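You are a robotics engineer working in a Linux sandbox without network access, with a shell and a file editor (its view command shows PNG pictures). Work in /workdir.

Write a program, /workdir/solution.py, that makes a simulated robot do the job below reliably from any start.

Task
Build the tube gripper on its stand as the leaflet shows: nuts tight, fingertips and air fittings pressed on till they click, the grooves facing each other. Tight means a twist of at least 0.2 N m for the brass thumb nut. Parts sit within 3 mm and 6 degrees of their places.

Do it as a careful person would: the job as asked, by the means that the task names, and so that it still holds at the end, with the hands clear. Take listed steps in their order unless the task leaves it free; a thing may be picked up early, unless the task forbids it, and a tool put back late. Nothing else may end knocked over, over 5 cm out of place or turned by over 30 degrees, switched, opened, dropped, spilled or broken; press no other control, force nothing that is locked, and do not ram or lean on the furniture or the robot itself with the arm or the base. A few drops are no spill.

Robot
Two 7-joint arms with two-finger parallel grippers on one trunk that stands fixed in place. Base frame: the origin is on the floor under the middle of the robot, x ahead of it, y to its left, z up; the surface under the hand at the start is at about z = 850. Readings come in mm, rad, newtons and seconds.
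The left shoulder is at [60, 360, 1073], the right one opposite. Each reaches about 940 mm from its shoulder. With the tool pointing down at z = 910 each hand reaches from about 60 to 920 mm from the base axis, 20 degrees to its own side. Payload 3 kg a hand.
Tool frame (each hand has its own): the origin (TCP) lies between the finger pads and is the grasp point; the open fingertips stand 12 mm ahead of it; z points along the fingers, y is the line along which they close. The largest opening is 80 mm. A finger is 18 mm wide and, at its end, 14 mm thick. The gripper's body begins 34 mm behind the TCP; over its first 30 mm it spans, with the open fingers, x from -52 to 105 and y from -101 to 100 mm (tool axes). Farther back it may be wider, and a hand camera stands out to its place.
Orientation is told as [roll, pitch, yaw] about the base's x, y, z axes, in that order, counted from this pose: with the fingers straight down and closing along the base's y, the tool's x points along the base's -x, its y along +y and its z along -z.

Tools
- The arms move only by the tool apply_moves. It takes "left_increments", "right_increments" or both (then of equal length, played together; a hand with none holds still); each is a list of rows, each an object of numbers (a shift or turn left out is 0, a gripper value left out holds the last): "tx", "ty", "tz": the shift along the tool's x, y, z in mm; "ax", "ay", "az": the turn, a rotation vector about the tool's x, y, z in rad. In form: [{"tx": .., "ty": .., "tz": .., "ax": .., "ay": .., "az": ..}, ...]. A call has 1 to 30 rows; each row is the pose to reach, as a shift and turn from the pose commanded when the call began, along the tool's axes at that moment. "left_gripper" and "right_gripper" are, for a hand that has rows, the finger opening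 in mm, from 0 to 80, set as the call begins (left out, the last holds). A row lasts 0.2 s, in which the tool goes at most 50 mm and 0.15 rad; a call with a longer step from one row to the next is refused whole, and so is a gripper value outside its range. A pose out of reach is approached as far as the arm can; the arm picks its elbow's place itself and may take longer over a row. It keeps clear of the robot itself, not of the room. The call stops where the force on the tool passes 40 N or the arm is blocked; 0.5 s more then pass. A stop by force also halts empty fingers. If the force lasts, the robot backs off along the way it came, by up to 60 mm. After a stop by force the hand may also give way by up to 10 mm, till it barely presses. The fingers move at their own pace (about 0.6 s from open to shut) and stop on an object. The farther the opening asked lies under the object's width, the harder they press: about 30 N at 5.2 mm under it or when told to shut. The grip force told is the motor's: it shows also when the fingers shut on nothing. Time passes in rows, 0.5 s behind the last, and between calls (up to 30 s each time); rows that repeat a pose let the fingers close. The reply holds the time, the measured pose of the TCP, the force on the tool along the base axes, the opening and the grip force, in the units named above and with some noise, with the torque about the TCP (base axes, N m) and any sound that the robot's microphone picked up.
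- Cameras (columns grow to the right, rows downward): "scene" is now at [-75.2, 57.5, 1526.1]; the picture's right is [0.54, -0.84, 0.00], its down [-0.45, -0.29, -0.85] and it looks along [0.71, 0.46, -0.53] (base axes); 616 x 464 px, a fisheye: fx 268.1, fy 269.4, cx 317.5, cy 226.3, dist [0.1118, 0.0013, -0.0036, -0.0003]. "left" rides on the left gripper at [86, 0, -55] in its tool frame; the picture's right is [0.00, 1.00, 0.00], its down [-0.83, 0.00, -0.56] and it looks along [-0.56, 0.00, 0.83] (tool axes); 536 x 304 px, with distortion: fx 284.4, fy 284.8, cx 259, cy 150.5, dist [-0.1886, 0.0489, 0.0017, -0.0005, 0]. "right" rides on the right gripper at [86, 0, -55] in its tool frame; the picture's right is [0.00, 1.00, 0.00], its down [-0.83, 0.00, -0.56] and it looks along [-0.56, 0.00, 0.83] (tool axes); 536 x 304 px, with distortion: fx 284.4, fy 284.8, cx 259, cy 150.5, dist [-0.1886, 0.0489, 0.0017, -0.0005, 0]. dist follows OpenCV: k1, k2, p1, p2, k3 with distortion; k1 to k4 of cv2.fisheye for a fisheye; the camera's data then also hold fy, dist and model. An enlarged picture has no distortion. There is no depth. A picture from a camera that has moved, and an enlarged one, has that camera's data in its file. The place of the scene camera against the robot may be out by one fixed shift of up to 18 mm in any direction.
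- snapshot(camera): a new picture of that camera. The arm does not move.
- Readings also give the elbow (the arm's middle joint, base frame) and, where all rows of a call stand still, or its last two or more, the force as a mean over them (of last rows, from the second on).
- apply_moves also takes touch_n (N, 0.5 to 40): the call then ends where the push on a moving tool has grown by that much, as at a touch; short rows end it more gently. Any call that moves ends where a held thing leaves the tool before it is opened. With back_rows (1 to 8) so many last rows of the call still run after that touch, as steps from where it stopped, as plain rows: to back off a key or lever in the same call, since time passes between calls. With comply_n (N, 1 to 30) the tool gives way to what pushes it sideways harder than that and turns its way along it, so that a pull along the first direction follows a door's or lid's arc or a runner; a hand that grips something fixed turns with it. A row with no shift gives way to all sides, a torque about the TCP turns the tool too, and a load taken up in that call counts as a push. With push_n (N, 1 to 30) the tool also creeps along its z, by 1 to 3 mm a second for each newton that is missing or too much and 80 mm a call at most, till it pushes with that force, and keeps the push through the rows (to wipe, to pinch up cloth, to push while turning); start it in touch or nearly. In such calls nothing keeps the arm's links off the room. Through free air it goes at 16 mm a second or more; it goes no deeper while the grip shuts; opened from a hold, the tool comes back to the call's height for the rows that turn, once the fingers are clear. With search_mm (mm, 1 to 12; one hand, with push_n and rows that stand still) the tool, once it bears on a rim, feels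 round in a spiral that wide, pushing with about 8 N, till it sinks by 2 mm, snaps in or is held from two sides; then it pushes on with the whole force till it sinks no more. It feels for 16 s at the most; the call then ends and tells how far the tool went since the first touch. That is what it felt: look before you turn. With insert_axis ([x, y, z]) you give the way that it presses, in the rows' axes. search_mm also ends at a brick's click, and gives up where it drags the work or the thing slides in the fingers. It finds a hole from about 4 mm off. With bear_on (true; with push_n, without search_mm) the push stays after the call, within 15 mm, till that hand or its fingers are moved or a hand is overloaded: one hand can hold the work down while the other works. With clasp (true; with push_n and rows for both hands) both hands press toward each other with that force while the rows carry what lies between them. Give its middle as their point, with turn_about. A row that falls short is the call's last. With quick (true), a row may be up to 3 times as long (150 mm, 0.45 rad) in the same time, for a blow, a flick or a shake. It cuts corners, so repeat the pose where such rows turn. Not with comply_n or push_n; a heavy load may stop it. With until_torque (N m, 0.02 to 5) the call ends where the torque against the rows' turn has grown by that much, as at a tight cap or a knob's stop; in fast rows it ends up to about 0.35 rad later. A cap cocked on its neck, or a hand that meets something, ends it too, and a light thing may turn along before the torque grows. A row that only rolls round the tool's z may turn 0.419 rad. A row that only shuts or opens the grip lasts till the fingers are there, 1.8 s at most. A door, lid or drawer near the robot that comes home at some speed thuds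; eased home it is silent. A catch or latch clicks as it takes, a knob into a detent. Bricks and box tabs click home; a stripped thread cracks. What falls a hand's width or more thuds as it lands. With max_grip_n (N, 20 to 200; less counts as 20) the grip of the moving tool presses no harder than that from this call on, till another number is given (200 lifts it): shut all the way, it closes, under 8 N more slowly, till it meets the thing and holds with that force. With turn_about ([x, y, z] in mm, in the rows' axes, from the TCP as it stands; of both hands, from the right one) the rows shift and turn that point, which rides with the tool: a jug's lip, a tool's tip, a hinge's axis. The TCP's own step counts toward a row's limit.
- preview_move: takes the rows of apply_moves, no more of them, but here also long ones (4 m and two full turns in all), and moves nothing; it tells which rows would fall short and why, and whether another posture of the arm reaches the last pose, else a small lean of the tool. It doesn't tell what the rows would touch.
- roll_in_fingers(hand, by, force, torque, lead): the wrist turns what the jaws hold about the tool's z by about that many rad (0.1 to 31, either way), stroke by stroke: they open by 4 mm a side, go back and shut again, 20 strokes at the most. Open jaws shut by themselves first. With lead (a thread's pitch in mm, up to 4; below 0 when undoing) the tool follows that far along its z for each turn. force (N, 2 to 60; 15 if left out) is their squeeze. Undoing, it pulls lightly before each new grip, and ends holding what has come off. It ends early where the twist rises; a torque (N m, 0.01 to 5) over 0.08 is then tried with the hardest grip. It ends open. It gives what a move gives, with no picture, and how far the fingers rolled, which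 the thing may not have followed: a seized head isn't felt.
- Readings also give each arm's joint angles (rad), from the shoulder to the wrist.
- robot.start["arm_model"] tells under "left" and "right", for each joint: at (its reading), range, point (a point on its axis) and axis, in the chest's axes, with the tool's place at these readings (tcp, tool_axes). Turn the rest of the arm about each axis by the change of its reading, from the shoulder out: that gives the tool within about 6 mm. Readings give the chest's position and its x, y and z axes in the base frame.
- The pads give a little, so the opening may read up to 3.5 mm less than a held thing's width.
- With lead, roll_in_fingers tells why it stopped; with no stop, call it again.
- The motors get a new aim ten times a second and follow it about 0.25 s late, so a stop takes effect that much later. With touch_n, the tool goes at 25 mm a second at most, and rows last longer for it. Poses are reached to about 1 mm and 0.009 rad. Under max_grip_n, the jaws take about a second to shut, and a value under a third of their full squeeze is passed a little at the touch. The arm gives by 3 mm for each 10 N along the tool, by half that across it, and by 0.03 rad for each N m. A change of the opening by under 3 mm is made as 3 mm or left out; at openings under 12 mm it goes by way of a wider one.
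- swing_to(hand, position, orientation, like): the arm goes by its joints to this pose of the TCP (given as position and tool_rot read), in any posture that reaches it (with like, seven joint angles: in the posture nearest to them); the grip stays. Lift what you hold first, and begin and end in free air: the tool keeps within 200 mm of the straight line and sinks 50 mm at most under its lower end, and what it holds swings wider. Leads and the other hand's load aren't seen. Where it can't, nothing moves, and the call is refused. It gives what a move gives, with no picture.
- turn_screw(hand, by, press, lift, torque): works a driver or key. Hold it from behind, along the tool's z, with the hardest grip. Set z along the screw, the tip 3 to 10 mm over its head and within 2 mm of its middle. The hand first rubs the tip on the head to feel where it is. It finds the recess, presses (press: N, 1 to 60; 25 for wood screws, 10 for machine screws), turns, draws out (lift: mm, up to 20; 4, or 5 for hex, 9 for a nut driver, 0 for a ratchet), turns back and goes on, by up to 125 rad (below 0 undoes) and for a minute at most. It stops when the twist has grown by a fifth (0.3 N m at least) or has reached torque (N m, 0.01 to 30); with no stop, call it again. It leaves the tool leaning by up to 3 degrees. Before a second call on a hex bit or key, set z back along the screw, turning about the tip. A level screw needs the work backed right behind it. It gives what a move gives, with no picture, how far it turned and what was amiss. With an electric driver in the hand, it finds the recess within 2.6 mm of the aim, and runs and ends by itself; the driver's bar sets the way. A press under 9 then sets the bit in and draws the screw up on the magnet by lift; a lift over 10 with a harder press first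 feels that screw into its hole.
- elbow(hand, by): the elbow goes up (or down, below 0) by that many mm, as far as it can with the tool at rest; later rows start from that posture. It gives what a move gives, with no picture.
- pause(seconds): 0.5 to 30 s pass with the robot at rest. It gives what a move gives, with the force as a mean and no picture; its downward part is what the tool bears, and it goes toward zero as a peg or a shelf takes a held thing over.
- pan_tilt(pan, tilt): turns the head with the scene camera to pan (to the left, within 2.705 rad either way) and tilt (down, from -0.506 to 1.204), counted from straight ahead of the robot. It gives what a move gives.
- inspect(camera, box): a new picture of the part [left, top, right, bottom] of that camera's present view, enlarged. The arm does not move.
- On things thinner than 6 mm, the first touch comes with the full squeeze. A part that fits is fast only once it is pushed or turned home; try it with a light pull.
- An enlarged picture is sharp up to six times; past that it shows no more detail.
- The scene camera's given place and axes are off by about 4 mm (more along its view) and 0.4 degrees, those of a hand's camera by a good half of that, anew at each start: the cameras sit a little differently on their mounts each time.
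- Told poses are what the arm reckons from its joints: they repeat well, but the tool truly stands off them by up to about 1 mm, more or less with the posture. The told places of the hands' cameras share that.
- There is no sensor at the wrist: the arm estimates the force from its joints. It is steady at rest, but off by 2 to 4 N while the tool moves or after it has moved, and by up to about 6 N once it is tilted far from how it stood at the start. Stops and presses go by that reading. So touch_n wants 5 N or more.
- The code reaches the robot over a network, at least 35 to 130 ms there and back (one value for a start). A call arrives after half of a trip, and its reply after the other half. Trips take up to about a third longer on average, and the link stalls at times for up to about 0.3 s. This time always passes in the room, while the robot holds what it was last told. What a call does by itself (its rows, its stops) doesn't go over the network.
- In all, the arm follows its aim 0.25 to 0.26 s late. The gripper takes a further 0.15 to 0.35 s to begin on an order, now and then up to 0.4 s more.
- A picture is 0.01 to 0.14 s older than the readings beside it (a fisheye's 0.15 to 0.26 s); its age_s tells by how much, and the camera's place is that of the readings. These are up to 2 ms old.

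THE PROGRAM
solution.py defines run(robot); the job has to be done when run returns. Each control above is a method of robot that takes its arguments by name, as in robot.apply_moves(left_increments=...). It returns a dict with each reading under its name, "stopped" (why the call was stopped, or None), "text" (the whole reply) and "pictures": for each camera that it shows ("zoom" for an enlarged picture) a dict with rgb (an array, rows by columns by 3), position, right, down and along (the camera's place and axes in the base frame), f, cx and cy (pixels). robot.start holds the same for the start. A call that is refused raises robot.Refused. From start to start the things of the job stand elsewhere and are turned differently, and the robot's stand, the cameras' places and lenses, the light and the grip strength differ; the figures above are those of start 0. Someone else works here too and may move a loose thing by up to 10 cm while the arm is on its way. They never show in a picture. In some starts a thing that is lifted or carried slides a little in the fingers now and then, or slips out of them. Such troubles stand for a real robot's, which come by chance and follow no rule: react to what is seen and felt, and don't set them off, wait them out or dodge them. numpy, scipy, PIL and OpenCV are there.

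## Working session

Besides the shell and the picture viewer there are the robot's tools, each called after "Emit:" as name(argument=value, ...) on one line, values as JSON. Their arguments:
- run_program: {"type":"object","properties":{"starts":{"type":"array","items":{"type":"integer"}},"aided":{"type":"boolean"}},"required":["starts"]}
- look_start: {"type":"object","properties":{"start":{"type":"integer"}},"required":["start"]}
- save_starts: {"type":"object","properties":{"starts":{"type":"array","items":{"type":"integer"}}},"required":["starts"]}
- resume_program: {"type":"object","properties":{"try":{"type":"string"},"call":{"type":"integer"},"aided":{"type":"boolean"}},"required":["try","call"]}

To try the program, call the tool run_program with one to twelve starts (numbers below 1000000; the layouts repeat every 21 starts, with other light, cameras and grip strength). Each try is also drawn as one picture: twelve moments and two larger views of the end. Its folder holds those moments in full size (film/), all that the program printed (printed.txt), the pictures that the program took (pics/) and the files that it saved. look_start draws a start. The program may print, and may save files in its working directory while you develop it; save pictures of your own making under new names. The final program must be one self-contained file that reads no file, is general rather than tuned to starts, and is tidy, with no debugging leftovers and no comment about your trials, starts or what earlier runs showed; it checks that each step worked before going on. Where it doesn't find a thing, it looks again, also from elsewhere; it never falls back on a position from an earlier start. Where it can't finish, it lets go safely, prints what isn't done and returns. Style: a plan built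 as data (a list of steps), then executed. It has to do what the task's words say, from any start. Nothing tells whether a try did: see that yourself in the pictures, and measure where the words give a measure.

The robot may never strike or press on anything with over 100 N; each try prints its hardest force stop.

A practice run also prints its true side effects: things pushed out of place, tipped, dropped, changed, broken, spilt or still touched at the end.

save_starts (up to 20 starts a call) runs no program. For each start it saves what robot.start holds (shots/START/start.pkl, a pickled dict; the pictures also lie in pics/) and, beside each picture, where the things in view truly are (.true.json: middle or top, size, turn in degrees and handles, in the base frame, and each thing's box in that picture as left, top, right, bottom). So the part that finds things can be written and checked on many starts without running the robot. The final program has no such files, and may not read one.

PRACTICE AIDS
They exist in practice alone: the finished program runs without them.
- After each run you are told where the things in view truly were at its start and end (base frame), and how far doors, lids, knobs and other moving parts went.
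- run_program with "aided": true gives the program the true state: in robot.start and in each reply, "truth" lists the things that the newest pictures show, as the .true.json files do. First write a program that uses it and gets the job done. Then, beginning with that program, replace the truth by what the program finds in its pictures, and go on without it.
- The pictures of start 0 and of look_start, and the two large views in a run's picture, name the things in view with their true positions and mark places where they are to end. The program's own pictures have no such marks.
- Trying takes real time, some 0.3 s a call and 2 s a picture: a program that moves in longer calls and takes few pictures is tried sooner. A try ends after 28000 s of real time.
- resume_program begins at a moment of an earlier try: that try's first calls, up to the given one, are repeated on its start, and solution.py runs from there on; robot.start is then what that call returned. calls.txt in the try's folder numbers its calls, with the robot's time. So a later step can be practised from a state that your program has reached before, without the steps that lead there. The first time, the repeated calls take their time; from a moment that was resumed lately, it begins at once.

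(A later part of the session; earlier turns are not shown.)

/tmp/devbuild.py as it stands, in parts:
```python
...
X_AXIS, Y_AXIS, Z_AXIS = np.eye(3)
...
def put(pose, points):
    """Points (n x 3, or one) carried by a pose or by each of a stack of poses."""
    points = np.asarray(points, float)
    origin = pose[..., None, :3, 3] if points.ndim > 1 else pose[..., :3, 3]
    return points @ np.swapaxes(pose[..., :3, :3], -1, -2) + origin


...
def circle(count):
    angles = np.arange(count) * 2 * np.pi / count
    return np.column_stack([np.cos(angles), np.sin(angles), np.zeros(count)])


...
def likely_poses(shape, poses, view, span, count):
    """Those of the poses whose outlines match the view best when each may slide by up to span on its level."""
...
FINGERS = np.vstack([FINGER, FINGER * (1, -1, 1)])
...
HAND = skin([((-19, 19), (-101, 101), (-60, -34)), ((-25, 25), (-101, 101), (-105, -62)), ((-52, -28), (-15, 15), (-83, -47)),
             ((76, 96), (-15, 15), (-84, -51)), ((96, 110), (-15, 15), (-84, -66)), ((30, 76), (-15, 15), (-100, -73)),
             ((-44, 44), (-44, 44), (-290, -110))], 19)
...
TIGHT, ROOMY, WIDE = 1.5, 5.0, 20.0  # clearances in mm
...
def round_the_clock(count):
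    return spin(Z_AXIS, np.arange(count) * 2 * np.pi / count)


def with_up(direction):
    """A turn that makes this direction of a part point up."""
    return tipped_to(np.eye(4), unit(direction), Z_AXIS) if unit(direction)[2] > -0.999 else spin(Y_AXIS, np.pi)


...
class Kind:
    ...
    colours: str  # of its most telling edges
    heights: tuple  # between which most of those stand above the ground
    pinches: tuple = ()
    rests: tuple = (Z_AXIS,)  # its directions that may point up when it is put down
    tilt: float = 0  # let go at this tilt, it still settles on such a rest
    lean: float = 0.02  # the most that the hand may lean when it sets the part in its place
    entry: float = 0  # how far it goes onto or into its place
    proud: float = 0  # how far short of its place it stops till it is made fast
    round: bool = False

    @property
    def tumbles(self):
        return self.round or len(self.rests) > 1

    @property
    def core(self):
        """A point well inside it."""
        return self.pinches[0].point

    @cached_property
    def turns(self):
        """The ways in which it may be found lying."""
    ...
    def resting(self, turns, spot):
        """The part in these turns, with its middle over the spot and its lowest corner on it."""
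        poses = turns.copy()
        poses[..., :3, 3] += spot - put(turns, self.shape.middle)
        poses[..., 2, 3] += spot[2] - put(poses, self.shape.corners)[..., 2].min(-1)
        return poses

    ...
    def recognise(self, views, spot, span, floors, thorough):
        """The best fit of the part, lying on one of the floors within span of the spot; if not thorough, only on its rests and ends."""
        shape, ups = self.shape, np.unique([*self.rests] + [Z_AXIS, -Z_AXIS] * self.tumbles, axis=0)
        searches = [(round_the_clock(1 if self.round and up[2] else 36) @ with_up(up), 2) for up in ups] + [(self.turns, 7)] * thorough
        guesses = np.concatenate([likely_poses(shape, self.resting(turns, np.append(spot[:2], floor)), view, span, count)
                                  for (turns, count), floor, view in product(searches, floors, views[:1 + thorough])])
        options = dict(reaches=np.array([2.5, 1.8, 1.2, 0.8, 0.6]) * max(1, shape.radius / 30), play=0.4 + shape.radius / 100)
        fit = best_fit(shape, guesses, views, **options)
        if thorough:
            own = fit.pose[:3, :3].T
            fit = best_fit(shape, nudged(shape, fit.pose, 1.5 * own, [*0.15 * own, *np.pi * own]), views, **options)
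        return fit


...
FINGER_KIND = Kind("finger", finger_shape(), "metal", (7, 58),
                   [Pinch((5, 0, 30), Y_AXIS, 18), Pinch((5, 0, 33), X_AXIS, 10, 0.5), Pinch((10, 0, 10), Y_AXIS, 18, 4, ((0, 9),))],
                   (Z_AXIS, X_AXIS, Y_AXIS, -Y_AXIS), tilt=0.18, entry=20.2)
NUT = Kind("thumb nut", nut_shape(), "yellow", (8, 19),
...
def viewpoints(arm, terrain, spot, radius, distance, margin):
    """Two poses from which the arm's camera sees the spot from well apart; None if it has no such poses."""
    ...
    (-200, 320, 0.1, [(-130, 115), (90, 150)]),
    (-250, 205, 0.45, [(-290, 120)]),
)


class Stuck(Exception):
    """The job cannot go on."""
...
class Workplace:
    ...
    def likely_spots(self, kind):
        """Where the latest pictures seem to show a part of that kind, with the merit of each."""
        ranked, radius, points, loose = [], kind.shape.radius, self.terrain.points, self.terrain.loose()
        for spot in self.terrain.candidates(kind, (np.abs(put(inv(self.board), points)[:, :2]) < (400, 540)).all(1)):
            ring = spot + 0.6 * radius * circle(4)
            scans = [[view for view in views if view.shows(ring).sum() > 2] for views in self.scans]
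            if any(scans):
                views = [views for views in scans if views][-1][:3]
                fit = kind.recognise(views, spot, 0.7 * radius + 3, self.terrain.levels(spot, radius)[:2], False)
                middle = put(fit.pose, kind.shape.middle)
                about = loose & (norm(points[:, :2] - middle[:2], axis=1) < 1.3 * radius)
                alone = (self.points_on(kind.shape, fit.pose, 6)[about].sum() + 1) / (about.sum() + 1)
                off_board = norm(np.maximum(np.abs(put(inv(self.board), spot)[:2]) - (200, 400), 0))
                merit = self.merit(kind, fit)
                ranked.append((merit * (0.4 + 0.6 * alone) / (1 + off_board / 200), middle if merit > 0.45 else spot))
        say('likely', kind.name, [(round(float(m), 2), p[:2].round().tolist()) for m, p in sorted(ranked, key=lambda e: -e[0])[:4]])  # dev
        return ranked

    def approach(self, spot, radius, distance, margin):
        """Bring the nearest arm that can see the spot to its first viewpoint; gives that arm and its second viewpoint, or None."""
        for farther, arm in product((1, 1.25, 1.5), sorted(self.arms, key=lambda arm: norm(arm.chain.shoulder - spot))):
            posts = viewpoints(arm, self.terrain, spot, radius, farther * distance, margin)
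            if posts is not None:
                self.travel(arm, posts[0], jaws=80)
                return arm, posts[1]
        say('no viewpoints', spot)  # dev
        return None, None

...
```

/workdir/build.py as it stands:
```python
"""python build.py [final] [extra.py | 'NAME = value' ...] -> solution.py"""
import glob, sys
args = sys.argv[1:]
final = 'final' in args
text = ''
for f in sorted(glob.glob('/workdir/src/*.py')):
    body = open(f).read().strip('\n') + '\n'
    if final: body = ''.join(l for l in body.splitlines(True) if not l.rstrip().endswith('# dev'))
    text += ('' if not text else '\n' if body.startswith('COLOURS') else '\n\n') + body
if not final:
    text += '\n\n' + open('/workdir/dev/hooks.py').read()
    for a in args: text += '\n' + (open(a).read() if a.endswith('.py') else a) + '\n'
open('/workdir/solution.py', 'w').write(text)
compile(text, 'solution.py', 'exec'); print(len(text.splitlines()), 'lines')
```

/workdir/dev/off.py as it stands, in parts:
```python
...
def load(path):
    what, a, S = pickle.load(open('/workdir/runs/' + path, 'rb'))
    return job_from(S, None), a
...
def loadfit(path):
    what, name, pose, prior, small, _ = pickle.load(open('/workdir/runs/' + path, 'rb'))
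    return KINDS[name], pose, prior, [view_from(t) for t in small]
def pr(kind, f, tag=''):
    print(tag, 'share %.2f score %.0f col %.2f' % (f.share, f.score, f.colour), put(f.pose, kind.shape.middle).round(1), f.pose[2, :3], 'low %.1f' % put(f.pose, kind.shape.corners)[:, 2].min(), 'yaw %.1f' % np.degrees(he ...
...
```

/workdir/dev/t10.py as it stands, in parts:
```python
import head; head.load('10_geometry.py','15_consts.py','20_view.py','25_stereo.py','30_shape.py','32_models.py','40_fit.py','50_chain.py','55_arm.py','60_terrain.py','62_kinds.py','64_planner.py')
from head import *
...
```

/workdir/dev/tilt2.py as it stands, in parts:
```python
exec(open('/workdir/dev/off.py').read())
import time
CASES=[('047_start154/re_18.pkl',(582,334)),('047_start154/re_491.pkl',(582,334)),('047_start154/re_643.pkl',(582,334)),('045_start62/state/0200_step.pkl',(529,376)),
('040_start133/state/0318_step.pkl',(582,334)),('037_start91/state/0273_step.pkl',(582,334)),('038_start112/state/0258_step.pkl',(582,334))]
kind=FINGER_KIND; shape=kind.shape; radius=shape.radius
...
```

View /tmp/f.png

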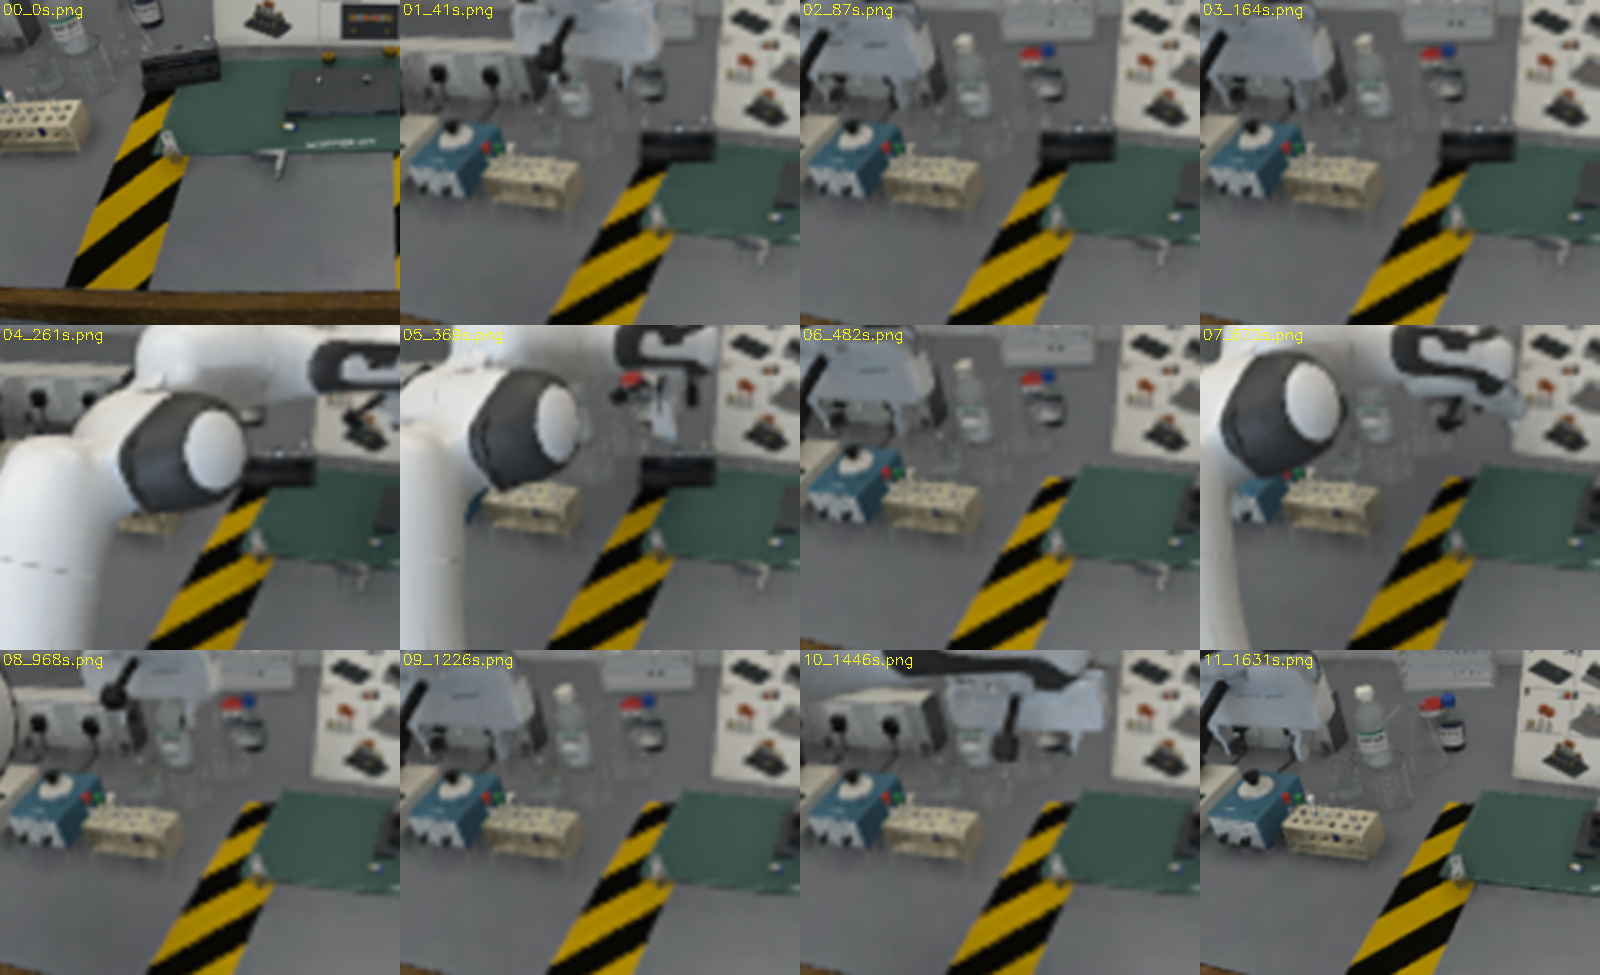

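View /tmp/m.png

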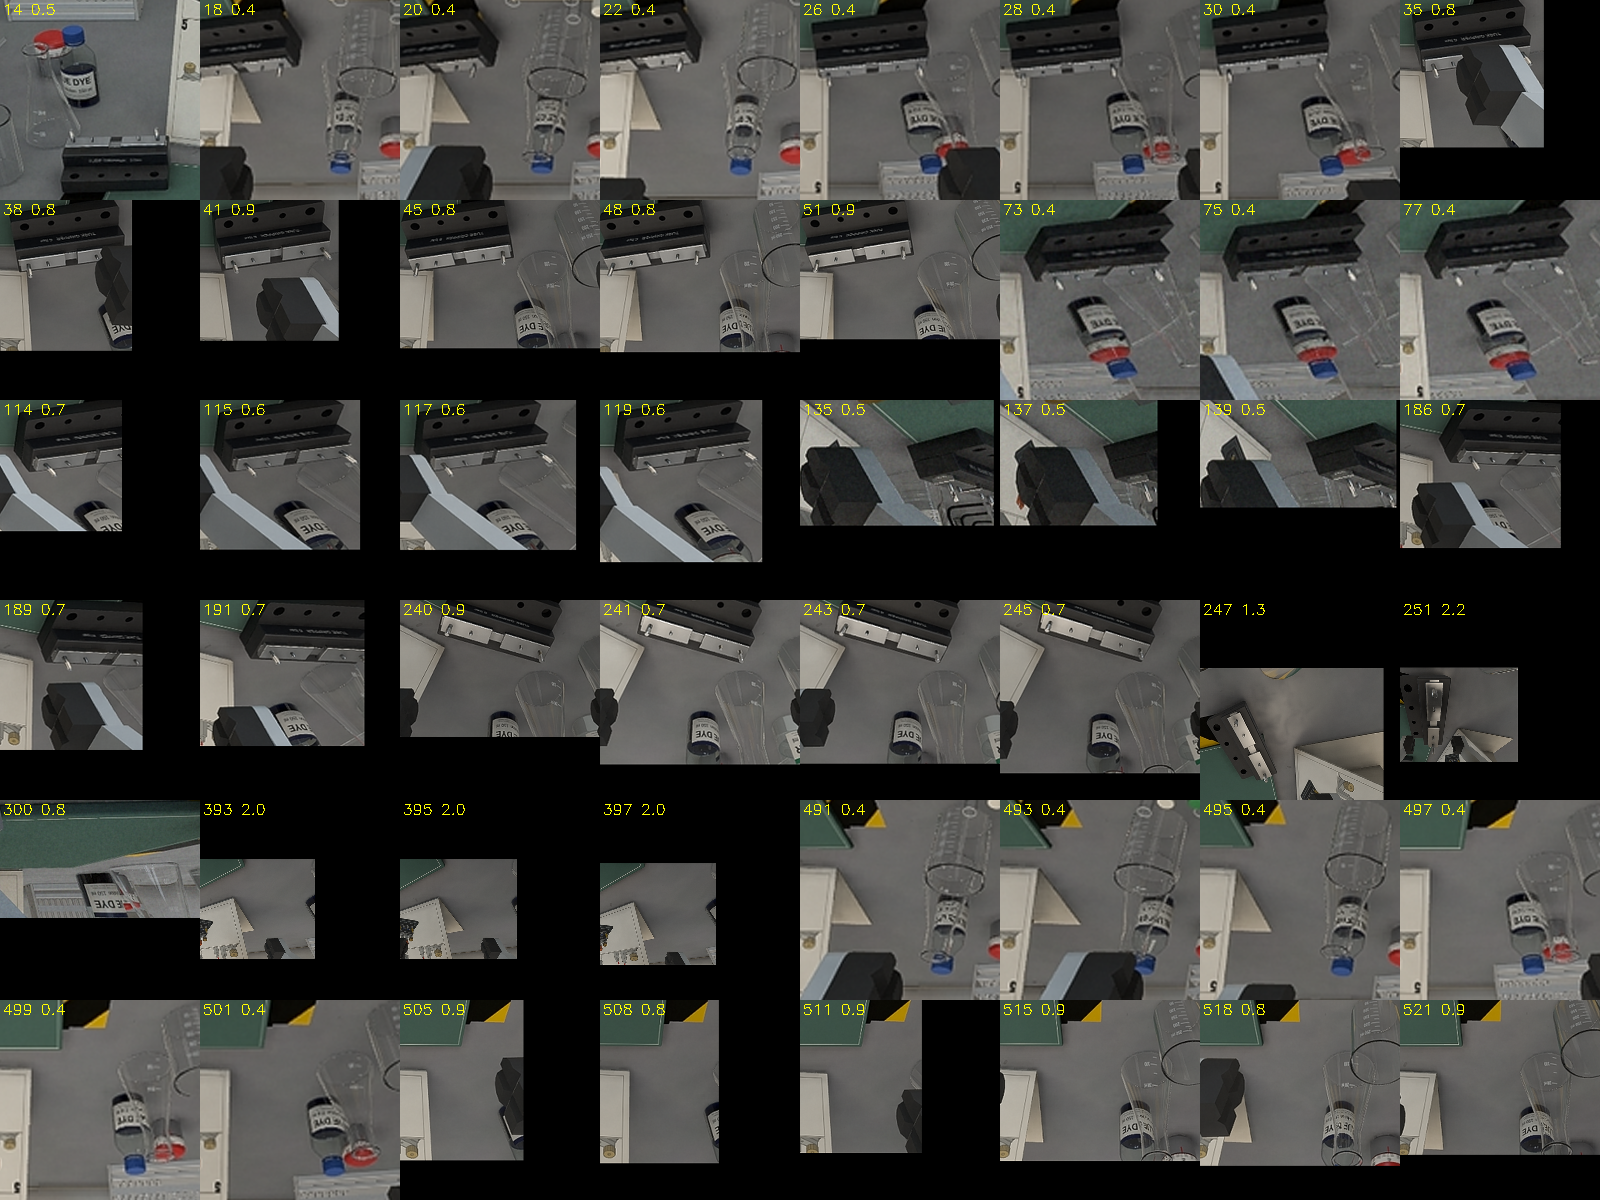

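```bash
cd /workdir; cp -r src dev/src_047; dev/e.sh <<'EOF'
sub('62_kinds.py', '''        """The best fit of the part, lying on one of the floors within span of the spot; if not thorough, only on its rests and ends."""
''', '''        """The best fit of the part, lying on one of the floors within span of the spot; if not thorough, only in its likeliest turns."""
''')
sub('62_kinds.py', '''        guesses = np.concatenate([likely_poses(shape, self.resting(turns, np.append(spot[:2], floor)), view, span, count)
''', '''        if self.leans and len(floors) > 1:
            searches += [(np.concatenate([round_the_clock(36) @ with_up(up) for up in Z_AXIS + 0.35 * circle(6)]), 3)]
        guesses = np.concatenate([likely_poses(shape, self.resting(turns, np.append(spot[:2], floor)), view, span, count)
''')
sub('62_kinds.py', '''    round: bool = False

''', '''    round: bool = False
    leans: bool = False  # whether it may stand aslant across an edge

''')
sub('62_kinds.py', '''tilt=0.18, entry=20.2)''', '''tilt=0.18, entry=20.2, leans=True)''')
sub('70_scout.py', '''gives that arm and its second viewpoint, or None."""
''', '''gives that arm and its second viewpoint, or None."""
        behind, aside, _ = put(inv(self.board), spot)
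        if behind > KIT_AREA[0] or abs(aside) > KIT_AREA[1]:
            distance = max(distance, OVER_GLASS)
''')
sub('70_scout.py', '''[:2]) - (200, 400), 0))''', '''[:2]) - KIT_AREA, 0))''')
sub('70_scout.py', '''    (-250, 205, 0.45, [(-290, 120)]),
)
''', '''    (-250, 205, 0.45, [(-290, 120)]),
)
KIT_AREA = (200, 400)  # how far from the board's middle the parts are to be expected, along its x and y
OVER_GLASS = 360  # beyond that area the camera keeps this distance, for stereo hardly shows clear glassware
''')
EOF
diff -r dev/src_047 src; python build.py >/dev/null; cp solution.py /tmp/devbuild.py; cp dev/final_047.py solution.py
cat > dev/tilt3.py <<'E'
exec(open('/workdir/dev/off.py').read())
import time, glob
CASES=[('047_start154/re_18.pkl',(582,334)),('047_start154/re_491.pkl',(582,334)),('047_start154/re_643.pkl',(582,334)),('045_start62/state/0200_step.pkl',(529,376)),
('040_start133/state/0318_step.pkl',(582,334)),('037_start91/state/0273_step.pkl',(582,334))]
for path,true in CASES[int(sys.argv[1])::2]:
    job,_=load(path); t=time.time(); job.likely_spots(FINGER_KIND); print(path,true,round(time.time()-t))
if sys.argv[1]=='1':
    for f,fl in (('040_start133/fits/0346_examine.pkl',[859.,851.]),('045_start62/fits/0379_examine.pkl',[851.,859.])):
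        kind,pose,_,views=loadfit(f); spot=put(pose,kind.shape.middle); pr(kind,kind.recognise(views,spot,.3*kind.shape.radius+10,np.array(fl),True),f)
else:
    job,_=load('047_start154/re_643.pkl')
    for spot in ((969,475,865),(856,485,865),(830,545,865)):
        for d in (225,360):
            p=viewpoints(job.arms[0],job.terrain,np.array(spot,float),FINGER_KIND.shape.radius,d,WIDE)
            print(spot,d,None if p is None else put(p,np.vstack([HAND,FINGERS]))[...,2].min(1))
E
(python dev/tilt3.py 0 > /tmp/a.txt 2>&1 &  python dev/tilt3.py 1 > /tmp/b.txt 2>&1; wait); cat /tmp/a.txt /tmp/b.txt
```

```text
diff -r dev/src_047/62_kinds.py src/62_kinds.py
39a40
>     leans: bool = False  # whether it may stand aslant across an edge
100c101
<         """The best fit of the part, lying on one of the floors within span of the spot; if not thorough, only on its rests and ends."""
---
>         """The best fit of the part, lying on one of the floors within span of the spot; if not thorough, only in its likeliest turns."""
102a104,105
>         if self.leans and len(floors) > 1:
>             searches += [(np.concatenate([round_the_clock(36) @ with_up(up) for up in Z_AXIS + 0.35 * circle(6)]), 3)]
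118c121
<                    (Z_AXIS, X_AXIS, Y_AXIS, -Y_AXIS), tilt=0.18, entry=20.2)
---
>                    (Z_AXIS, X_AXIS, Y_AXIS, -Y_AXIS), tilt=0.18, entry=20.2, leans=True)
diff -r dev/src_047/70_scout.py src/70_scout.py
9a10,11
> KIT_AREA = (200, 400)  # how far from the board's middle the parts are to be expected, along its x and y
> OVER_GLASS = 360  # beyond that area the camera keeps this distance, for stereo hardly shows clear glassware
224c226
<                 off_board = norm(np.maximum(np.abs(put(inv(self.board), spot)[:2]) - (200, 400), 0))
---
>                 off_board = norm(np.maximum(np.abs(put(inv(self.board), spot)[:2]) - KIT_AREA, 0))
231a234,236
>         behind, aside, _ = put(inv(self.board), spot)
>         if behind > KIT_AREA[0] or abs(aside) > KIT_AREA[1]:
>             distance = max(distance, OVER_GLASS)
   0     0s likely finger [(0.7, [578.0, 337.0]), (0.6, [549.0, 177.0]), (0.54, [552.0, 177.0]), (0.51, [586.0, 31.0])]
047_start154/re_18.pkl (582, 334) 33
   0     0s likely finger [(0.79, [579.0, 337.0]), (0.37, [553.0, -102.0]), (0.35, [634.0, -94.0]), (0.35, [645.0, -314.0])]
047_start154/re_643.pkl (582, 334) 26
   0     0s likely finger [(0.74, [583.0, 333.0]), (0.3, [609.0, -217.0]), (0.29, [948.0, 462.0]), (0.26, [864.0, 551.0])]
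040_start133/state/0318_step.pkl (582, 334) 18
(969, 475, 865) 225 [959.53 959.53]
(969, 475, 865) 360 [1038.34 1038.34]
(856, 485, 865) 225 [978.26 978.26]
(856, 485, 865) 360 [1081.74 1081.74]
(830, 545, 865) 225 [978.26 978.26]
(830, 545, 865) 360 [1105.06 1038.34]
   0     0s likely finger [(0.69, [578.0, 337.0]), (0.4, [560.0, -125.0]), (0.36, [630.0, -197.0]), (0.28, [641.0, -313.0])]
047_start154/re_491.pkl (582, 334) 29
   0     0s likely finger [(0.77, [529.0, 375.0]), (0.51, [582.0, -153.0]), (0.46, [683.0, -223.0]), (0.32, [1009.0, -188.0])]
045_start62/state/0200_step.pkl (529, 376) 14
   0     0s likely finger [(0.68, [583.0, 333.0]), (0.42, [682.0, -163.0]), (0.33, [968.0, 466.0]), (0.29, [889.0, -17.0])]
037_start91/state/0273_step.pkl (582, 334) 15
040_start133/fits/0346_examine.pkl share 0.87 score 135 col 1.00 [582.7 334.3 886.7] [ 0.36 -0.18  0.92] low 850.7 yaw 28.9
045_start62/fits/0379_examine.pkl share 0.88 score 151 col 1.00 [528.5 376.  884.4] [ 0.27 -0.18  0.95] low 850.0 yaw 35.0
```

```bash
cd /workdir; python build.py final; cp solution.py dev/final_048.py; md5sum solution.py; grep -nE "say\(|# dev|checkpoint|show\(|keep\(|open\(|pickle|truth" solution.py; awk 'length>150' solution.py | wc -l; python -c "exec(open('solution.py').read());print('ok')"
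```

```text
1891 lines
b25061b2b8278cbf7938018ecb380da5  solution.py
0
ok
```

Emit:
run_program(starts=[175,125,150,153,155,157,159,161,162,164])

```text
start 175: the program ran to its end; ended at 1974 s after 1249 calls; force stops 0; side effects: none; picture: runs/048_start175/film.png
truly, at the start (base frame, mm): service stand middle [718.0, 60.0, 873.0], turned -90.0 degrees; gripper body middle [793.0, 365.0, 891.0], turned -79.0 degrees; gripper finger middle [552.0, 174.0, 859.0], turned 86.0 degrees; jaw sensor middle [689.0, -184.0, 879.0], turned -14.0 degrees; gripper finger middle [582.0, 334.0, 886.0], turned 29.0 degrees; jaw sensor middle [643.0, -313.0, 871.0], turned -155.0 degrees; grooved fingertip middle [823.0, -177.0, 869.0], turned 25.0 degrees; brass thumb nut middle [817.0, 90.0, 866.0], turned 1.0 degrees; air fitting middle [632.0, 147.0, 865.0], turned -20.0 degrees; grooved fingertip middle [799.0, -94.0, 869.0], turned 85.0 degrees; brass thumb nut middle [832.0, -25.0, 866.0], turned -50.0 degrees; air fitting middle [705.0, -236.0, 865.0], turned 45.0 degrees; gripper kit board middle [710.0, 60.0, 860.0], turned -90.0 degrees
truly, at the end (base frame, mm): service stand middle [718.0, 60.0, 873.0], turned -90.0 degrees; gripper body middle [714.0, 60.0, 908.0], turned -90.0 degrees; gripper finger middle [731.0, 20.0, 949.0], turned -90.0 degrees; jaw sensor middle [688.0, 6.0, 900.0], turned -29.0 degrees; gripper finger middle [730.0, 98.0, 949.0], turned 91.0 degrees; jaw sensor middle [689.0, 113.0, 900.0], turned -75.0 degrees; grooved fingertip middle [731.0, 73.0, 975.0], turned 90.0 degrees; brass thumb nut middle [730.0, 118.0, 939.0], turned -19.0 degrees; air fitting middle [688.0, 77.0, 898.0], turned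 170.0 degrees; grooved fingertip middle [731.0, 46.0, 975.0], turned -90.0 degrees; brass thumb nut middle [731.0, 2.0, 939.0], turned -49.0 degrees; air fitting middle [688.0, 41.0, 898.0], turned -177.0 degrees; cream tube rack middle [635.0, 590.0, 881.0], turned -90.0 degrees
The gripper is built.

start 125: the program ran to its end; ended at 1697 s after 1030 calls; force stops 0; side effects: none; picture: runs/048_start125/film.png
truly, at the start (base frame, mm): service stand middle [668.0, 110.0, 873.0], turned -90.0 degrees; gripper body middle [713.0, 301.0, 891.0], turned 75.0 degrees; gripper finger middle [529.0, 376.0, 884.0], turned 35.0 degrees; jaw sensor middle [603.0, -224.0, 857.0], turned -1.0 degrees; gripper finger middle [561.0, 72.0, 885.0], turned 52.0 degrees; jaw sensor middle [663.0, -225.0, 857.0], turned 178.0 degrees; grooved fingertip middle [705.0, -97.0, 869.0], turned -149.0 degrees; brass thumb nut middle [811.0, 206.0, 858.0], turned -80.0 degrees; air fitting middle [514.0, -35.0, 857.0], turned 118.0 degrees; grooved fingertip middle [760.0, -154.0, 869.0], turned -45.0 degrees; brass thumb nut middle [767.0, 58.0, 866.0], turned -35.0 degrees; air fitting middle [556.0, -27.0, 865.0], turned -18.0 degrees; gripper kit board middle [660.0, 110.0, 860.0], turned -90.0 degrees; blank tube middle [571.0, 576.0, 905.0], turned -90.0 degrees
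truly, at the end (base frame, mm): service stand middle [668.0, 110.0, 873.0], turned -90.0 degrees; gripper body middle [664.0, 109.0, 908.0], turned -90.0 degrees; gripper finger middle [679.0, 70.0, 949.0], turned -90.0 degrees; jaw sensor middle [638.0, 164.0, 900.0], turned 70.0 degrees; gripper finger middle [680.0, 148.0, 949.0], turned 91.0 degrees; jaw sensor middle [637.0, 55.0, 900.0], turned -14.0 degrees; grooved fingertip middle [680.0, 123.0, 975.0], turned 90.0 degrees; brass thumb nut middle [680.0, 51.0, 939.0], turned -153.0 degrees; air fitting middle [638.0, 127.0, 898.0], turned 122.0 degrees; grooved fingertip middle [680.0, 96.0, 975.0], turned -90.0 degrees; brass thumb nut middle [680.0, 167.0, 939.0], turned 34.0 degrees; air fitting middle [638.0, 91.0, 898.0], turned -172.0 degrees; blank tube middle [571.0, 576.0, 905.0], turned -90.0 degrees; sample tube middle [571.0, 628.0, 905.0], turned -90.0 degrees; glass test tube middle [597.0, 627.0, 905.0], turned -90.0 degrees; cream tube rack middle [585.0, 640.0, 881.0], turned -90.0 degrees
The gripper is built.

start 150: the program ran to its end; ended at 1703 s after 1013 calls; force stops 0; side effects: none; picture: runs/048_start150/film.png
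truly, at the start (base frame, mm): service stand middle [683.0, 139.0, 873.0], turned -90.0 degrees; gripper body middle [719.0, 440.0, 891.0], turned 68.0 degrees; gripper finger middle [552.0, 356.0, 885.0], turned 88.0 degrees; jaw sensor middle [528.0, 87.0, 871.0], turned -98.0 degrees; gripper finger middle [564.0, 137.0, 885.0], turned -98.0 degrees; jaw sensor middle [518.0, 44.0, 871.0], turned -133.0 degrees; grooved fingertip middle [706.0, -125.0, 869.0], turned 99.0 degrees; brass thumb nut middle [797.0, 264.0, 866.0], turned -126.0 degrees; air fitting middle [715.0, -187.0, 857.0], turned -32.0 degrees; grooved fingertip middle [799.0, -53.0, 869.0], turned 74.0 degrees; brass thumb nut middle [662.0, -114.0, 866.0], turned 5.0 degrees; air fitting middle [624.0, -198.0, 857.0], turned 23.0 degrees; gripper kit board middle [675.0, 139.0, 860.0], turned -90.0 degrees; blank tube middle [571.0, 626.0, 905.0], turned -90.0 degrees
truly, at the end (base frame, mm): service stand middle [684.0, 139.0, 873.0], turned -90.0 degrees; gripper body middle [679.0, 139.0, 908.0], turned -91.0 degrees; gripper finger middle [696.0, 178.0, 949.0], turned 90.0 degrees; jaw sensor middle [653.0, 85.0, 900.0], turned -67.0 degrees; gripper finger middle [695.0, 100.0, 949.0], turned -90.0 degrees; jaw sensor middle [654.0, 193.0, 900.0], turned -98.0 degrees; grooved fingertip middle [696.0, 125.0, 975.0], turned -91.0 degrees; brass thumb nut middle [696.0, 197.0, 939.0], turned 168.0 degrees; air fitting middle [653.0, 121.0, 898.0], turned -154.0 degrees; grooved fingertip middle [696.0, 152.0, 975.0], turned 90.0 degrees; brass thumb nut middle [695.0, 81.0, 939.0], turned 5.0 degrees; air fitting middle [654.0, 157.0, 898.0], turned -135.0 degrees; blank tube middle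 [571.0, 626.0, 905.0], turned -90.0 degrees; sample tube middle [571.0, 678.0, 905.0], turned -90.0 degrees; cream tube rack middle [585.0, 690.0, 881.0], turned -90.0 degrees
The gripper is built.

start 153: the program ran to its end; ended at 1688 s after 1026 calls; force stops 0; side effects: none; picture: runs/048_start153/film.png
truly, at the start (base frame, mm): service stand middle [668.0, -40.0, 873.0], turned -90.0 degrees; gripper body middle [729.0, 151.0, 891.0], turned -70.0 degrees; gripper finger middle [513.0, 227.0, 877.0], turned 77.0 degrees; jaw sensor middle [553.0, -1.0, 879.0], turned 167.0 degrees; gripper finger middle [600.0, 331.0, 877.0], turned 33.0 degrees; jaw sensor middle [593.0, -348.0, 879.0], turned 40.0 degrees; grooved fingertip middle [816.0, -73.0, 861.0], turned 108.0 degrees; brass thumb nut middle [831.0, -290.0, 858.0], turned 116.0 degrees; air fitting middle [510.0, 139.0, 857.0], turned 6.0 degrees; grooved fingertip middle [771.0, 12.0, 869.0], turned 99.0 degrees; brass thumb nut middle [679.0, -281.0, 866.0], turned 83.0 degrees; air fitting middle [565.0, -154.0, 865.0], turned 92.0 degrees; blank tube middle [571.0, 426.0, 905.0], turned -90.0 degrees; sample tube middle [571.0, 478.0, 905.0], turned -90.0 degrees; glass test tube middle [597.0, 477.0, 905.0], turned -90.0 degrees; cream tube rack middle [585.0, 490.0, 881.0], turned -90.0 degrees
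truly, at the end (base frame, mm): service stand middle [668.0, -40.0, 873.0], turned -90.0 degrees; gripper body middle [664.0, -40.0, 908.0], turned -90.0 degrees; gripper finger middle [680.0, -80.0, 949.0], turned -90.0 degrees; jaw sensor middle [638.0, -95.0, 900.0], turned 122.0 degrees; gripper finger middle [680.0, -1.0, 949.0], turned 91.0 degrees; jaw sensor middle [638.0, 13.0, 900.0], turned 45.0 degrees; grooved fingertip middle [680.0, -54.0, 975.0], turned -89.0 degrees; brass thumb nut middle [680.0, 18.0, 939.0], turned 132.0 degrees; air fitting middle [638.0, -58.0, 898.0], turned -148.0 degrees; grooved fingertip middle [680.0, -27.0, 975.0], turned 90.0 degrees; brass thumb nut middle [680.0, -98.0, 939.0], turned 90.0 degrees; air fitting middle [638.0, -22.0, 898.0], turned -134.0 degrees; sample tube middle [571.0, 478.0, 905.0], turned -90.0 degrees; blank tube middle [571.0, 426.0, 905.0], turned -90.0 degrees; glass test tube middle [597.0, 477.0, 905.0], turned -90.0 degrees; cream tube rack middle [585.0, 490.0, 881.0], turned -90.0 degrees
The gripper is built.

start 155: the program ran to its end; ended at 2045 s after 1286 calls; force stops 0; side effects: none; picture: runs/048_start155/film.png
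truly, at the start (base frame, mm): service stand middle [618.0, 210.0, 873.0], turned -90.0 degrees; gripper body middle [699.0, 487.0, 891.0], turned -96.0 degrees; gripper finger middle [501.0, 463.0, 885.0], turned 123.0 degrees; jaw sensor middle [575.0, 31.0, 879.0], turned -137.0 degrees; gripper finger middle [486.0, 328.0, 885.0], turned -93.0 degrees; jaw sensor middle [486.0, -29.0, 879.0], turned 17.0 degrees; grooved fingertip middle [770.0, 67.0, 861.0], turned 115.0 degrees; brass thumb nut middle [635.0, 373.0, 866.0], turned 129.0 degrees; air fitting middle [552.0, -140.0, 857.0], turned 22.0 degrees; grooved fingertip middle [754.0, -79.0, 859.0], turned 91.0 degrees; brass thumb nut middle [765.0, 252.0, 858.0], turned 16.0 degrees; air fitting middle [603.0, -96.0, 865.0], turned -17.0 degrees; gripper kit board middle [610.0, 210.0, 860.0], turned -90.0 degrees; blank tube middle [521.0, 676.0, 905.0], turned -90.0 degrees; gripper leaflet middle [902.0, 296.0, 983.0], turned -90.0 degrees; lab beaker middle [680.0, 690.0, 897.0], turned -70.0 degrees
truly, at the end (base frame, mm): service stand middle [618.0, 210.0, 873.0], turned -90.0 degrees; gripper body middle [614.0, 210.0, 908.0], turned -90.0 degrees; gripper finger middle [630.0, 171.0, 949.0], turned -91.0 degrees; jaw sensor middle [575.0, 31.0, 879.0], turned -137.0 degrees; gripper finger middle [630.0, 249.0, 949.0], turned 91.0 degrees; jaw sensor middle [486.0, -29.0, 879.0], turned 17.0 degrees; grooved fingertip middle [631.0, 197.0, 975.0], turned -90.0 degrees; brass thumb nut middle [630.0, 152.0, 939.0], turned 105.0 degrees; air fitting middle [244.0, -398.0, 857.0], turned -169.0 degrees; grooved fingertip middle [630.0, 224.0, 975.0], turned 90.0 degrees; brass thumb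 nut middle [630.0, 268.0, 939.0], turned -58.0 degrees; blank tube middle [521.0, 676.0, 905.0], turned -90.0 degrees; sample tube middle [521.0, 728.0, 905.0], turned -90.0 degrees; glass test tube middle [547.0, 727.0, 905.0], turned -90.0 degrees; cream tube rack middle [535.0, 740.0, 881.0], turned -90.0 degrees
Stopped: found no air fitting that a hand could take
Not done: left air fitting, right jaw sensor, left jaw sensor

start 157: the program ran to its end; ended at 1594 s after 963 calls; force stops 0; side effects: none; picture: runs/048_start157/film.png
truly, at the start (base frame, mm): service stand middle [618.0, 210.0, 873.0], turned -90.0 degrees; gripper body middle [694.0, 405.0, 891.0], turned -170.0 degrees; gripper finger middle [490.0, 511.0, 885.0], turned 120.0 degrees; jaw sensor middle [509.0, 266.0, 879.0], turned -46.0 degrees; gripper finger middle [508.0, 210.0, 885.0], turned -160.0 degrees; jaw sensor middle [470.0, -11.0, 871.0], turned -21.0 degrees; grooved fingertip middle [782.0, -77.0, 861.0], turned -26.0 degrees; brass thumb nut middle [635.0, -14.0, 866.0], turned 47.0 degrees; air fitting middle [549.0, -85.0, 865.0], turned -160.0 degrees; grooved fingertip middle [603.0, 40.0, 869.0], turned -44.0 degrees; brass thumb nut middle [704.0, -43.0, 866.0], turned -19.0 degrees; air fitting middle [605.0, -92.0, 865.0], turned 50.0 degrees; gripper kit board middle [610.0, 210.0, 860.0], turned -90.0 degrees; gripper leaflet middle [901.0, 243.0, 983.0], turned -87.0 degrees
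truly, at the end (base frame, mm): service stand middle [618.0, 210.0, 873.0], turned -90.0 degrees; gripper body middle [614.0, 210.0, 908.0], turned -90.0 degrees; gripper finger middle [630.0, 249.0, 949.0], turned 90.0 degrees; jaw sensor middle [588.0, 264.0, 900.0], turned 5.0 degrees; gripper finger middle [630.0, 171.0, 949.0], turned -89.0 degrees; grooved fingertip middle [630.0, 224.0, 975.0], turned 90.0 degrees; brass thumb nut middle [630.0, 152.0, 939.0], turned 31.0 degrees; air fitting middle [588.0, 192.0, 898.0], turned -168.0 degrees; grooved fingertip middle [630.0, 197.0, 975.0], turned -91.0 degrees; brass thumb nut middle [630.0, 268.0, 939.0], turned -52.0 degrees; air fitting middle [588.0, 228.0, 898.0], turned -157.0 degrees; sample tube middle [521.0, 728.0, 905.0], turned -90.0 degrees; cream tube rack middle [535.0, 740.0, 881.0], turned -90.0 degrees
The gripper is built.

start 159: the program ran to its end; ended at 1798 s after 1054 calls; force stops 0; side effects: none; picture: runs/048_start159/film.png
truly, at the start (base frame, mm): service stand middle [653.0, 45.0, 873.0], turned -90.0 degrees; gripper body middle [704.0, 247.0, 891.0], turned 16.0 degrees; gripper finger middle [551.0, 155.0, 885.0], turned 29.0 degrees; jaw sensor middle [550.0, -122.0, 879.0], turned -146.0 degrees; gripper finger middle [654.0, 428.0, 877.0], turned -143.0 degrees; jaw sensor middle [616.0, -204.0, 879.0], turned -57.0 degrees; grooved fingertip middle [784.0, -2.0, 860.0], turned 0.0 degrees; brass thumb nut middle [737.0, -202.0, 866.0], turned -107.0 degrees; air fitting middle [549.0, 216.0, 865.0], turned -46.0 degrees; grooved fingertip middle [741.0, 137.0, 869.0], turned -53.0 degrees; brass thumb nut middle [761.0, -155.0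, 866.0], turned 15.0 degrees; air fitting middle [724.0, -262.0, 865.0], turned -52.0 degrees; gripper kit board middle [645.0, 45.0, 860.0], turned -90.0 degrees; gripper leaflet middle [923.0, 155.0, 983.0], turned -96.0 degrees; blank tube middle [571.0, 526.0, 905.0], turned -90.0 degrees; lab beaker middle [730.0, 540.0, 897.0], turned -70.0 degrees
truly, at the end (base frame, mm): service stand middle [653.0, 45.0, 873.0], turned -90.0 degrees; gripper body middle [649.0, 45.0, 908.0], turned -90.0 degrees; gripper finger middle [665.0, 85.0, 949.0], turned 92.0 degrees; jaw sensor middle [623.0, 99.0, 900.0], turned -100.0 degrees; gripper finger middle [665.0, 7.0, 949.0], turned -89.0 degrees; jaw sensor middle [623.0, -9.0, 900.0], turned -72.0 degrees; grooved fingertip middle [665.0, 32.0, 975.0], turned -89.0 degrees; brass thumb nut middle [665.0, -13.0, 939.0], turned -100.0 degrees; air fitting middle [623.0, 63.0, 898.0], turned -82.0 degrees; grooved fingertip middle [666.0, 59.0, 975.0], turned 90.0 degrees; brass thumb nut middle [665.0, 103.0, 939.0], turned 8.0 degrees; air fitting middle [623.0, 27.0, 898.0], turned -170.0 degrees; cream tube rack middle [585.0, 590.0, 881.0], turned -90.0 degrees; lab beaker middle [730.0, 540.0, 897.0], turned -70.0 degrees
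The gripper is built.

start 161: the program ran to its end; ended at 1868 s after 1154 calls; force stops 0; side effects: none; picture: runs/048_start161/film.png
truly, at the start (base frame, mm): service stand middle [624.0, 158.0, 873.0], turned -89.0 degrees; gripper body middle [731.0, 416.0, 891.0], turned -88.0 degrees; gripper finger middle [472.0, 336.0, 877.0], turned -96.0 degrees; jaw sensor middle [527.0, 175.0, 879.0], turned 156.0 degrees; gripper finger middle [557.0, 409.0, 885.0], turned -55.0 degrees; jaw sensor middle [527.0, -54.0, 879.0], turned -128.0 degrees; grooved fingertip middle [763.0, 2.0, 860.0], turned 62.0 degrees; brass thumb nut middle [710.0, 260.0, 866.0], turned -98.0 degrees; air fitting middle [521.0, 30.0, 865.0], turned 57.0 degrees; grooved fingertip middle [728.0, -52.0, 869.0], turned -176.0 degrees; brass thumb nut middle [696.0, -126.0, 866.0], turned 9.0 degrees; air fitting middle [596.0, -140.0, 865.0], turned 130.0 degrees; gripper kit board middle [616.0, 158.0, 860.0], turned -89.0 degrees; gripper leaflet middle [901.0, 234.0, 983.0], turned -93.0 degrees; blank tube middle [521.0, 626.0, 905.0], turned -90.0 degrees; lab beaker middle [680.0, 640.0, 897.0], turned -70.0 degrees
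truly, at the end (base frame, mm): service stand middle [625.0, 158.0, 873.0], turned -90.0 degrees; gripper body middle [621.0, 158.0, 908.0], turned -89.0 degrees; gripper finger middle [637.0, 197.0, 949.0], turned 92.0 degrees; jaw sensor middle [596.0, 104.0, 900.0], turned 117.0 degrees; gripper finger middle [637.0, 120.0, 949.0], turned -90.0 degrees; jaw sensor middle [594.0, 212.0, 900.0], turned -87.0 degrees; grooved fingertip middle [637.0, 172.0, 975.0], turned 91.0 degrees; brass thumb nut middle [637.0, 100.0, 939.0], turned -155.0 degrees; air fitting middle [595.0, 140.0, 898.0], turned -163.0 degrees; grooved fingertip middle [638.0, 145.0, 975.0], turned -90.0 degrees; brass thumb nut middle [636.0, 216.0, 939.0], turned -10.0 degrees; air fitting middle [595.0, 176.0, 898.0], turned 141.0 degrees; blank tube middle [521.0, 626.0, 905.0], turned -90.0 degrees; sample tube middle [521.0, 678.0, 905.0], turned -90.0 degrees; glass test tube middle [547.0, 677.0, 905.0], turned -90.0 degrees; cream tube rack middle [535.0, 690.0, 881.0], turned -90.0 degrees
The gripper is built.

start 162: the program ran to its end; ended at 1655 s after 996 calls; force stops 0; side effects: none; picture: runs/048_start162/film.png
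truly, at the start (base frame, mm): service stand middle [618.0, 160.0, 873.0], turned -90.0 degrees; gripper body middle [684.0, 463.0, 891.0], turned 51.0 degrees; gripper finger middle [424.0, 378.0, 859.0], turned 144.0 degrees; jaw sensor middle [537.0, -130.0, 879.0], turned -8.0 degrees; gripper finger middle [453.0, 246.0, 877.0], turned -147.0 degrees; grooved fingertip middle [720.0, 34.0, 869.0], turned -47.0 degrees; brass thumb nut middle [756.0, 202.0, 858.0], turned -4.0 degrees; air fitting middle [523.0, 54.0, 865.0], turned -7.0 degrees; grooved fingertip middle [761.0, -74.0, 861.0], turned -150.0 degrees; brass thumb nut middle [661.0, -39.0, 866.0], turned -149.0 degrees; air fitting middle [526.0, 150.0, 865.0], turned -61.0 degrees; gripper kit board middle [610.0, 160.0, 860.0], turned -90.0 degrees; gripper leaflet middle [900.0, 249.0, 983.0], turned -95.0 degrees; blank tube middle [521.0, 626.0, 905.0], turned -90.0 degrees
truly, at the end (base frame, mm): service stand middle [618.0, 160.0, 873.0], turned -90.0 degrees; gripper body middle [614.0, 160.0, 908.0], turned -91.0 degrees; gripper finger middle [630.0, 199.0, 949.0], turned 90.0 degrees; gripper finger middle [630.0, 121.0, 949.0], turned -90.0 degrees; jaw sensor middle [588.0, 215.0, 900.0], turned 44.0 degrees; grooved fingertip middle [630.0, 146.0, 975.0], turned -91.0 degrees; brass thumb nut middle [631.0, 218.0, 939.0], turned -52.0 degrees; air fitting middle [588.0, 178.0, 898.0], turned 141.0 degrees; grooved fingertip middle [630.0, 173.0, 975.0], turned 90.0 degrees; brass thumb nut middle [629.0, 102.0, 939.0], turned -169.0 degrees; air fitting middle [588.0, 142.0, 898.0], turned -156.0 degrees; blank tube middle [521.0, 626.0, 905.0], turned -90.0 degrees; cream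 tube rack middle [535.0, 690.0, 881.0], turned -90.0 degrees; lab beaker middle [680.0, 640.0, 897.0], turned -70.0 degrees
The gripper is built.

start 164: the program ran to its end; ended at 1586 s after 953 calls; force stops 0; side effects: none; picture: runs/048_start164/film.png
truly, at the start (base frame, mm): service stand middle [741.0, 214.0, 873.0], turned -92.0 degrees; gripper body middle [786.0, 461.0, 891.0], turned 44.0 degrees; gripper finger middle [630.0, 305.0, 885.0], turned 93.0 degrees; jaw sensor middle [742.0, -93.0, 879.0], turned -29.0 degrees; gripper finger middle [585.0, 524.0, 859.0], turned 65.0 degrees; jaw sensor middle [570.0, 86.0, 871.0], turned 26.0 degrees; grooved fingertip middle [728.0, 4.0, 869.0], turned -103.0 degrees; brass thumb nut middle [865.0, -3.0, 863.0], turned -95.0 degrees; air fitting middle [616.0, 21.0, 865.0], turned -164.0 degrees; grooved fingertip middle [762.0, 40.0, 869.0], turned 144.0 degrees; brass thumb nut middle [729.0, 89.0, 866.0], turned -108.0 degrees; air fitting middle [486.0, -124.0, 857.0], turned 33.0 degrees; gripper kit board middle [733.0, 214.0, 860.0], turned -92.0 degrees
truly, at the end (base frame, mm): service stand middle [741.0, 213.0, 873.0], turned -92.0 degrees; gripper body middle [737.0, 213.0, 908.0], turned -92.0 degrees; gripper finger middle [755.0, 251.0, 949.0], turned 89.0 degrees; jaw sensor middle [713.0, 268.0, 900.0], turned -1.0 degrees; gripper finger middle [752.0, 173.0, 949.0], turned -92.0 degrees; jaw sensor middle [710.0, 160.0, 900.0], turned 9.0 degrees; grooved fingertip middle [754.0, 226.0, 975.0], turned 88.0 degrees; brass thumb nut middle [755.0, 270.0, 939.0], turned 12.0 degrees; air fitting middle [711.0, 196.0, 898.0], turned -173.0 degrees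; grooved fingertip middle [753.0, 199.0, 975.0], turned -92.0 degrees; brass thumb nut middle [752.0, 154.0, 939.0], turned -110.0 degrees; air fitting middle [712.0, 232.0, 898.0], turned 9.0 degrees
truly, parts that move: left glassware cupboard door turns from 0 (shut) to 108 (open) degrees: 0 at the start, 0 to 0 on the way, 0 at the end
The gripper is built.
```

```bash
cd /workdir; md5sum solution.py dev/final_048.py runs/048_start164/solution.py; cat dev/ends.py; python dev/ends.py 048_start157 048_start162 048_start155; cp /tmp/m.png /tmp/e.png; python - <<'E'
import glob,json,numpy as np
run='runs/048_start155'
T={int(l.split()[0]):float(l.split()[1]) for l in open(run+'/calls.txt')}
last=None
for j in sorted(glob.glob(run+'/pics/*_zoom.json'), key=lambda s:int(s.split('/')[-1].split('_')[0])):
    n=int(j.split('/')[-1].split('_')[0]); c=json.load(open(j)); p=np.array(c['position']); a=np.array(c['along']); m=p+a*(865-p[2])/a[2]
    if 800<n<1030 and (last is None or np.linalg.norm(m-last)>60): print(n,'cam',p.round(),'at',m[:2].round())
    last=m
E
tail -3 runs/048_start155/calls.txt; grep -il "thud\|left the tool" runs/048_*/calls.txt runs/048_*/printed.txt
```

```text
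b25061b2b8278cbf7938018ecb380da5  solution.py
b25061b2b8278cbf7938018ecb380da5  dev/final_048.py
b25061b2b8278cbf7938018ecb380da5  runs/048_start164/solution.py
import sys, cv2, glob, numpy as np
T=[]
for r in sys.argv[1:]:
    sc=cv2.imread(sorted(glob.glob('/workdir/runs/%s/film/*'%r))[-1]); h,w=sc.shape[:2]
    t=cv2.resize(sc[int(h*.40):int(h*.66), int(w*.38):int(w*.62)],(616,416),interpolation=cv2.INTER_CUBIC); cv2.putText(t,r,(4,16),0,.6,(0,255,255),1); T.append(t)
while len(T)%2: T.append(np.zeros_like(T[0]))
cv2.imwrite('/tmp/m.png',np.vstack([np.hstack(T[i:i+2]) for i in range(0,len(T),2)]))
804 cam [ 496.   78. 1060.] at [587.  24.]
825 cam [ 525. -229. 1030.] at [ 548. -142.]
847 cam [ 472.  -65. 1038.] at [566. -66.]
861 cam [ 452. -132. 1183.] at [602. -45.]
864 cam [ 487. -120. 1056.] at [488. -17.]
879 cam [ 374.  -92. 1201.] at [532.  -2.]
899 cam [ 446.   32. 1205.] at [631.  30.]
905 cam [ 579. -186. 1035.] at [602. -99.]
926 cam [ 582.  180. 1028.] at [641. 165.]
956 cam [ 554.  118. 1055.] at [581.  18.]
979 cam [ 404.  -81. 1055.] at [493. -29.]
994 cam [ 355.  -34. 1200.] at [538. -33.]
1018 cam [ 496.   76. 1062.] at [588.  22.]
1284 2042.4 s apply_moves
1285 2044.1 s swing_to
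1286 2045.2 s pause
```

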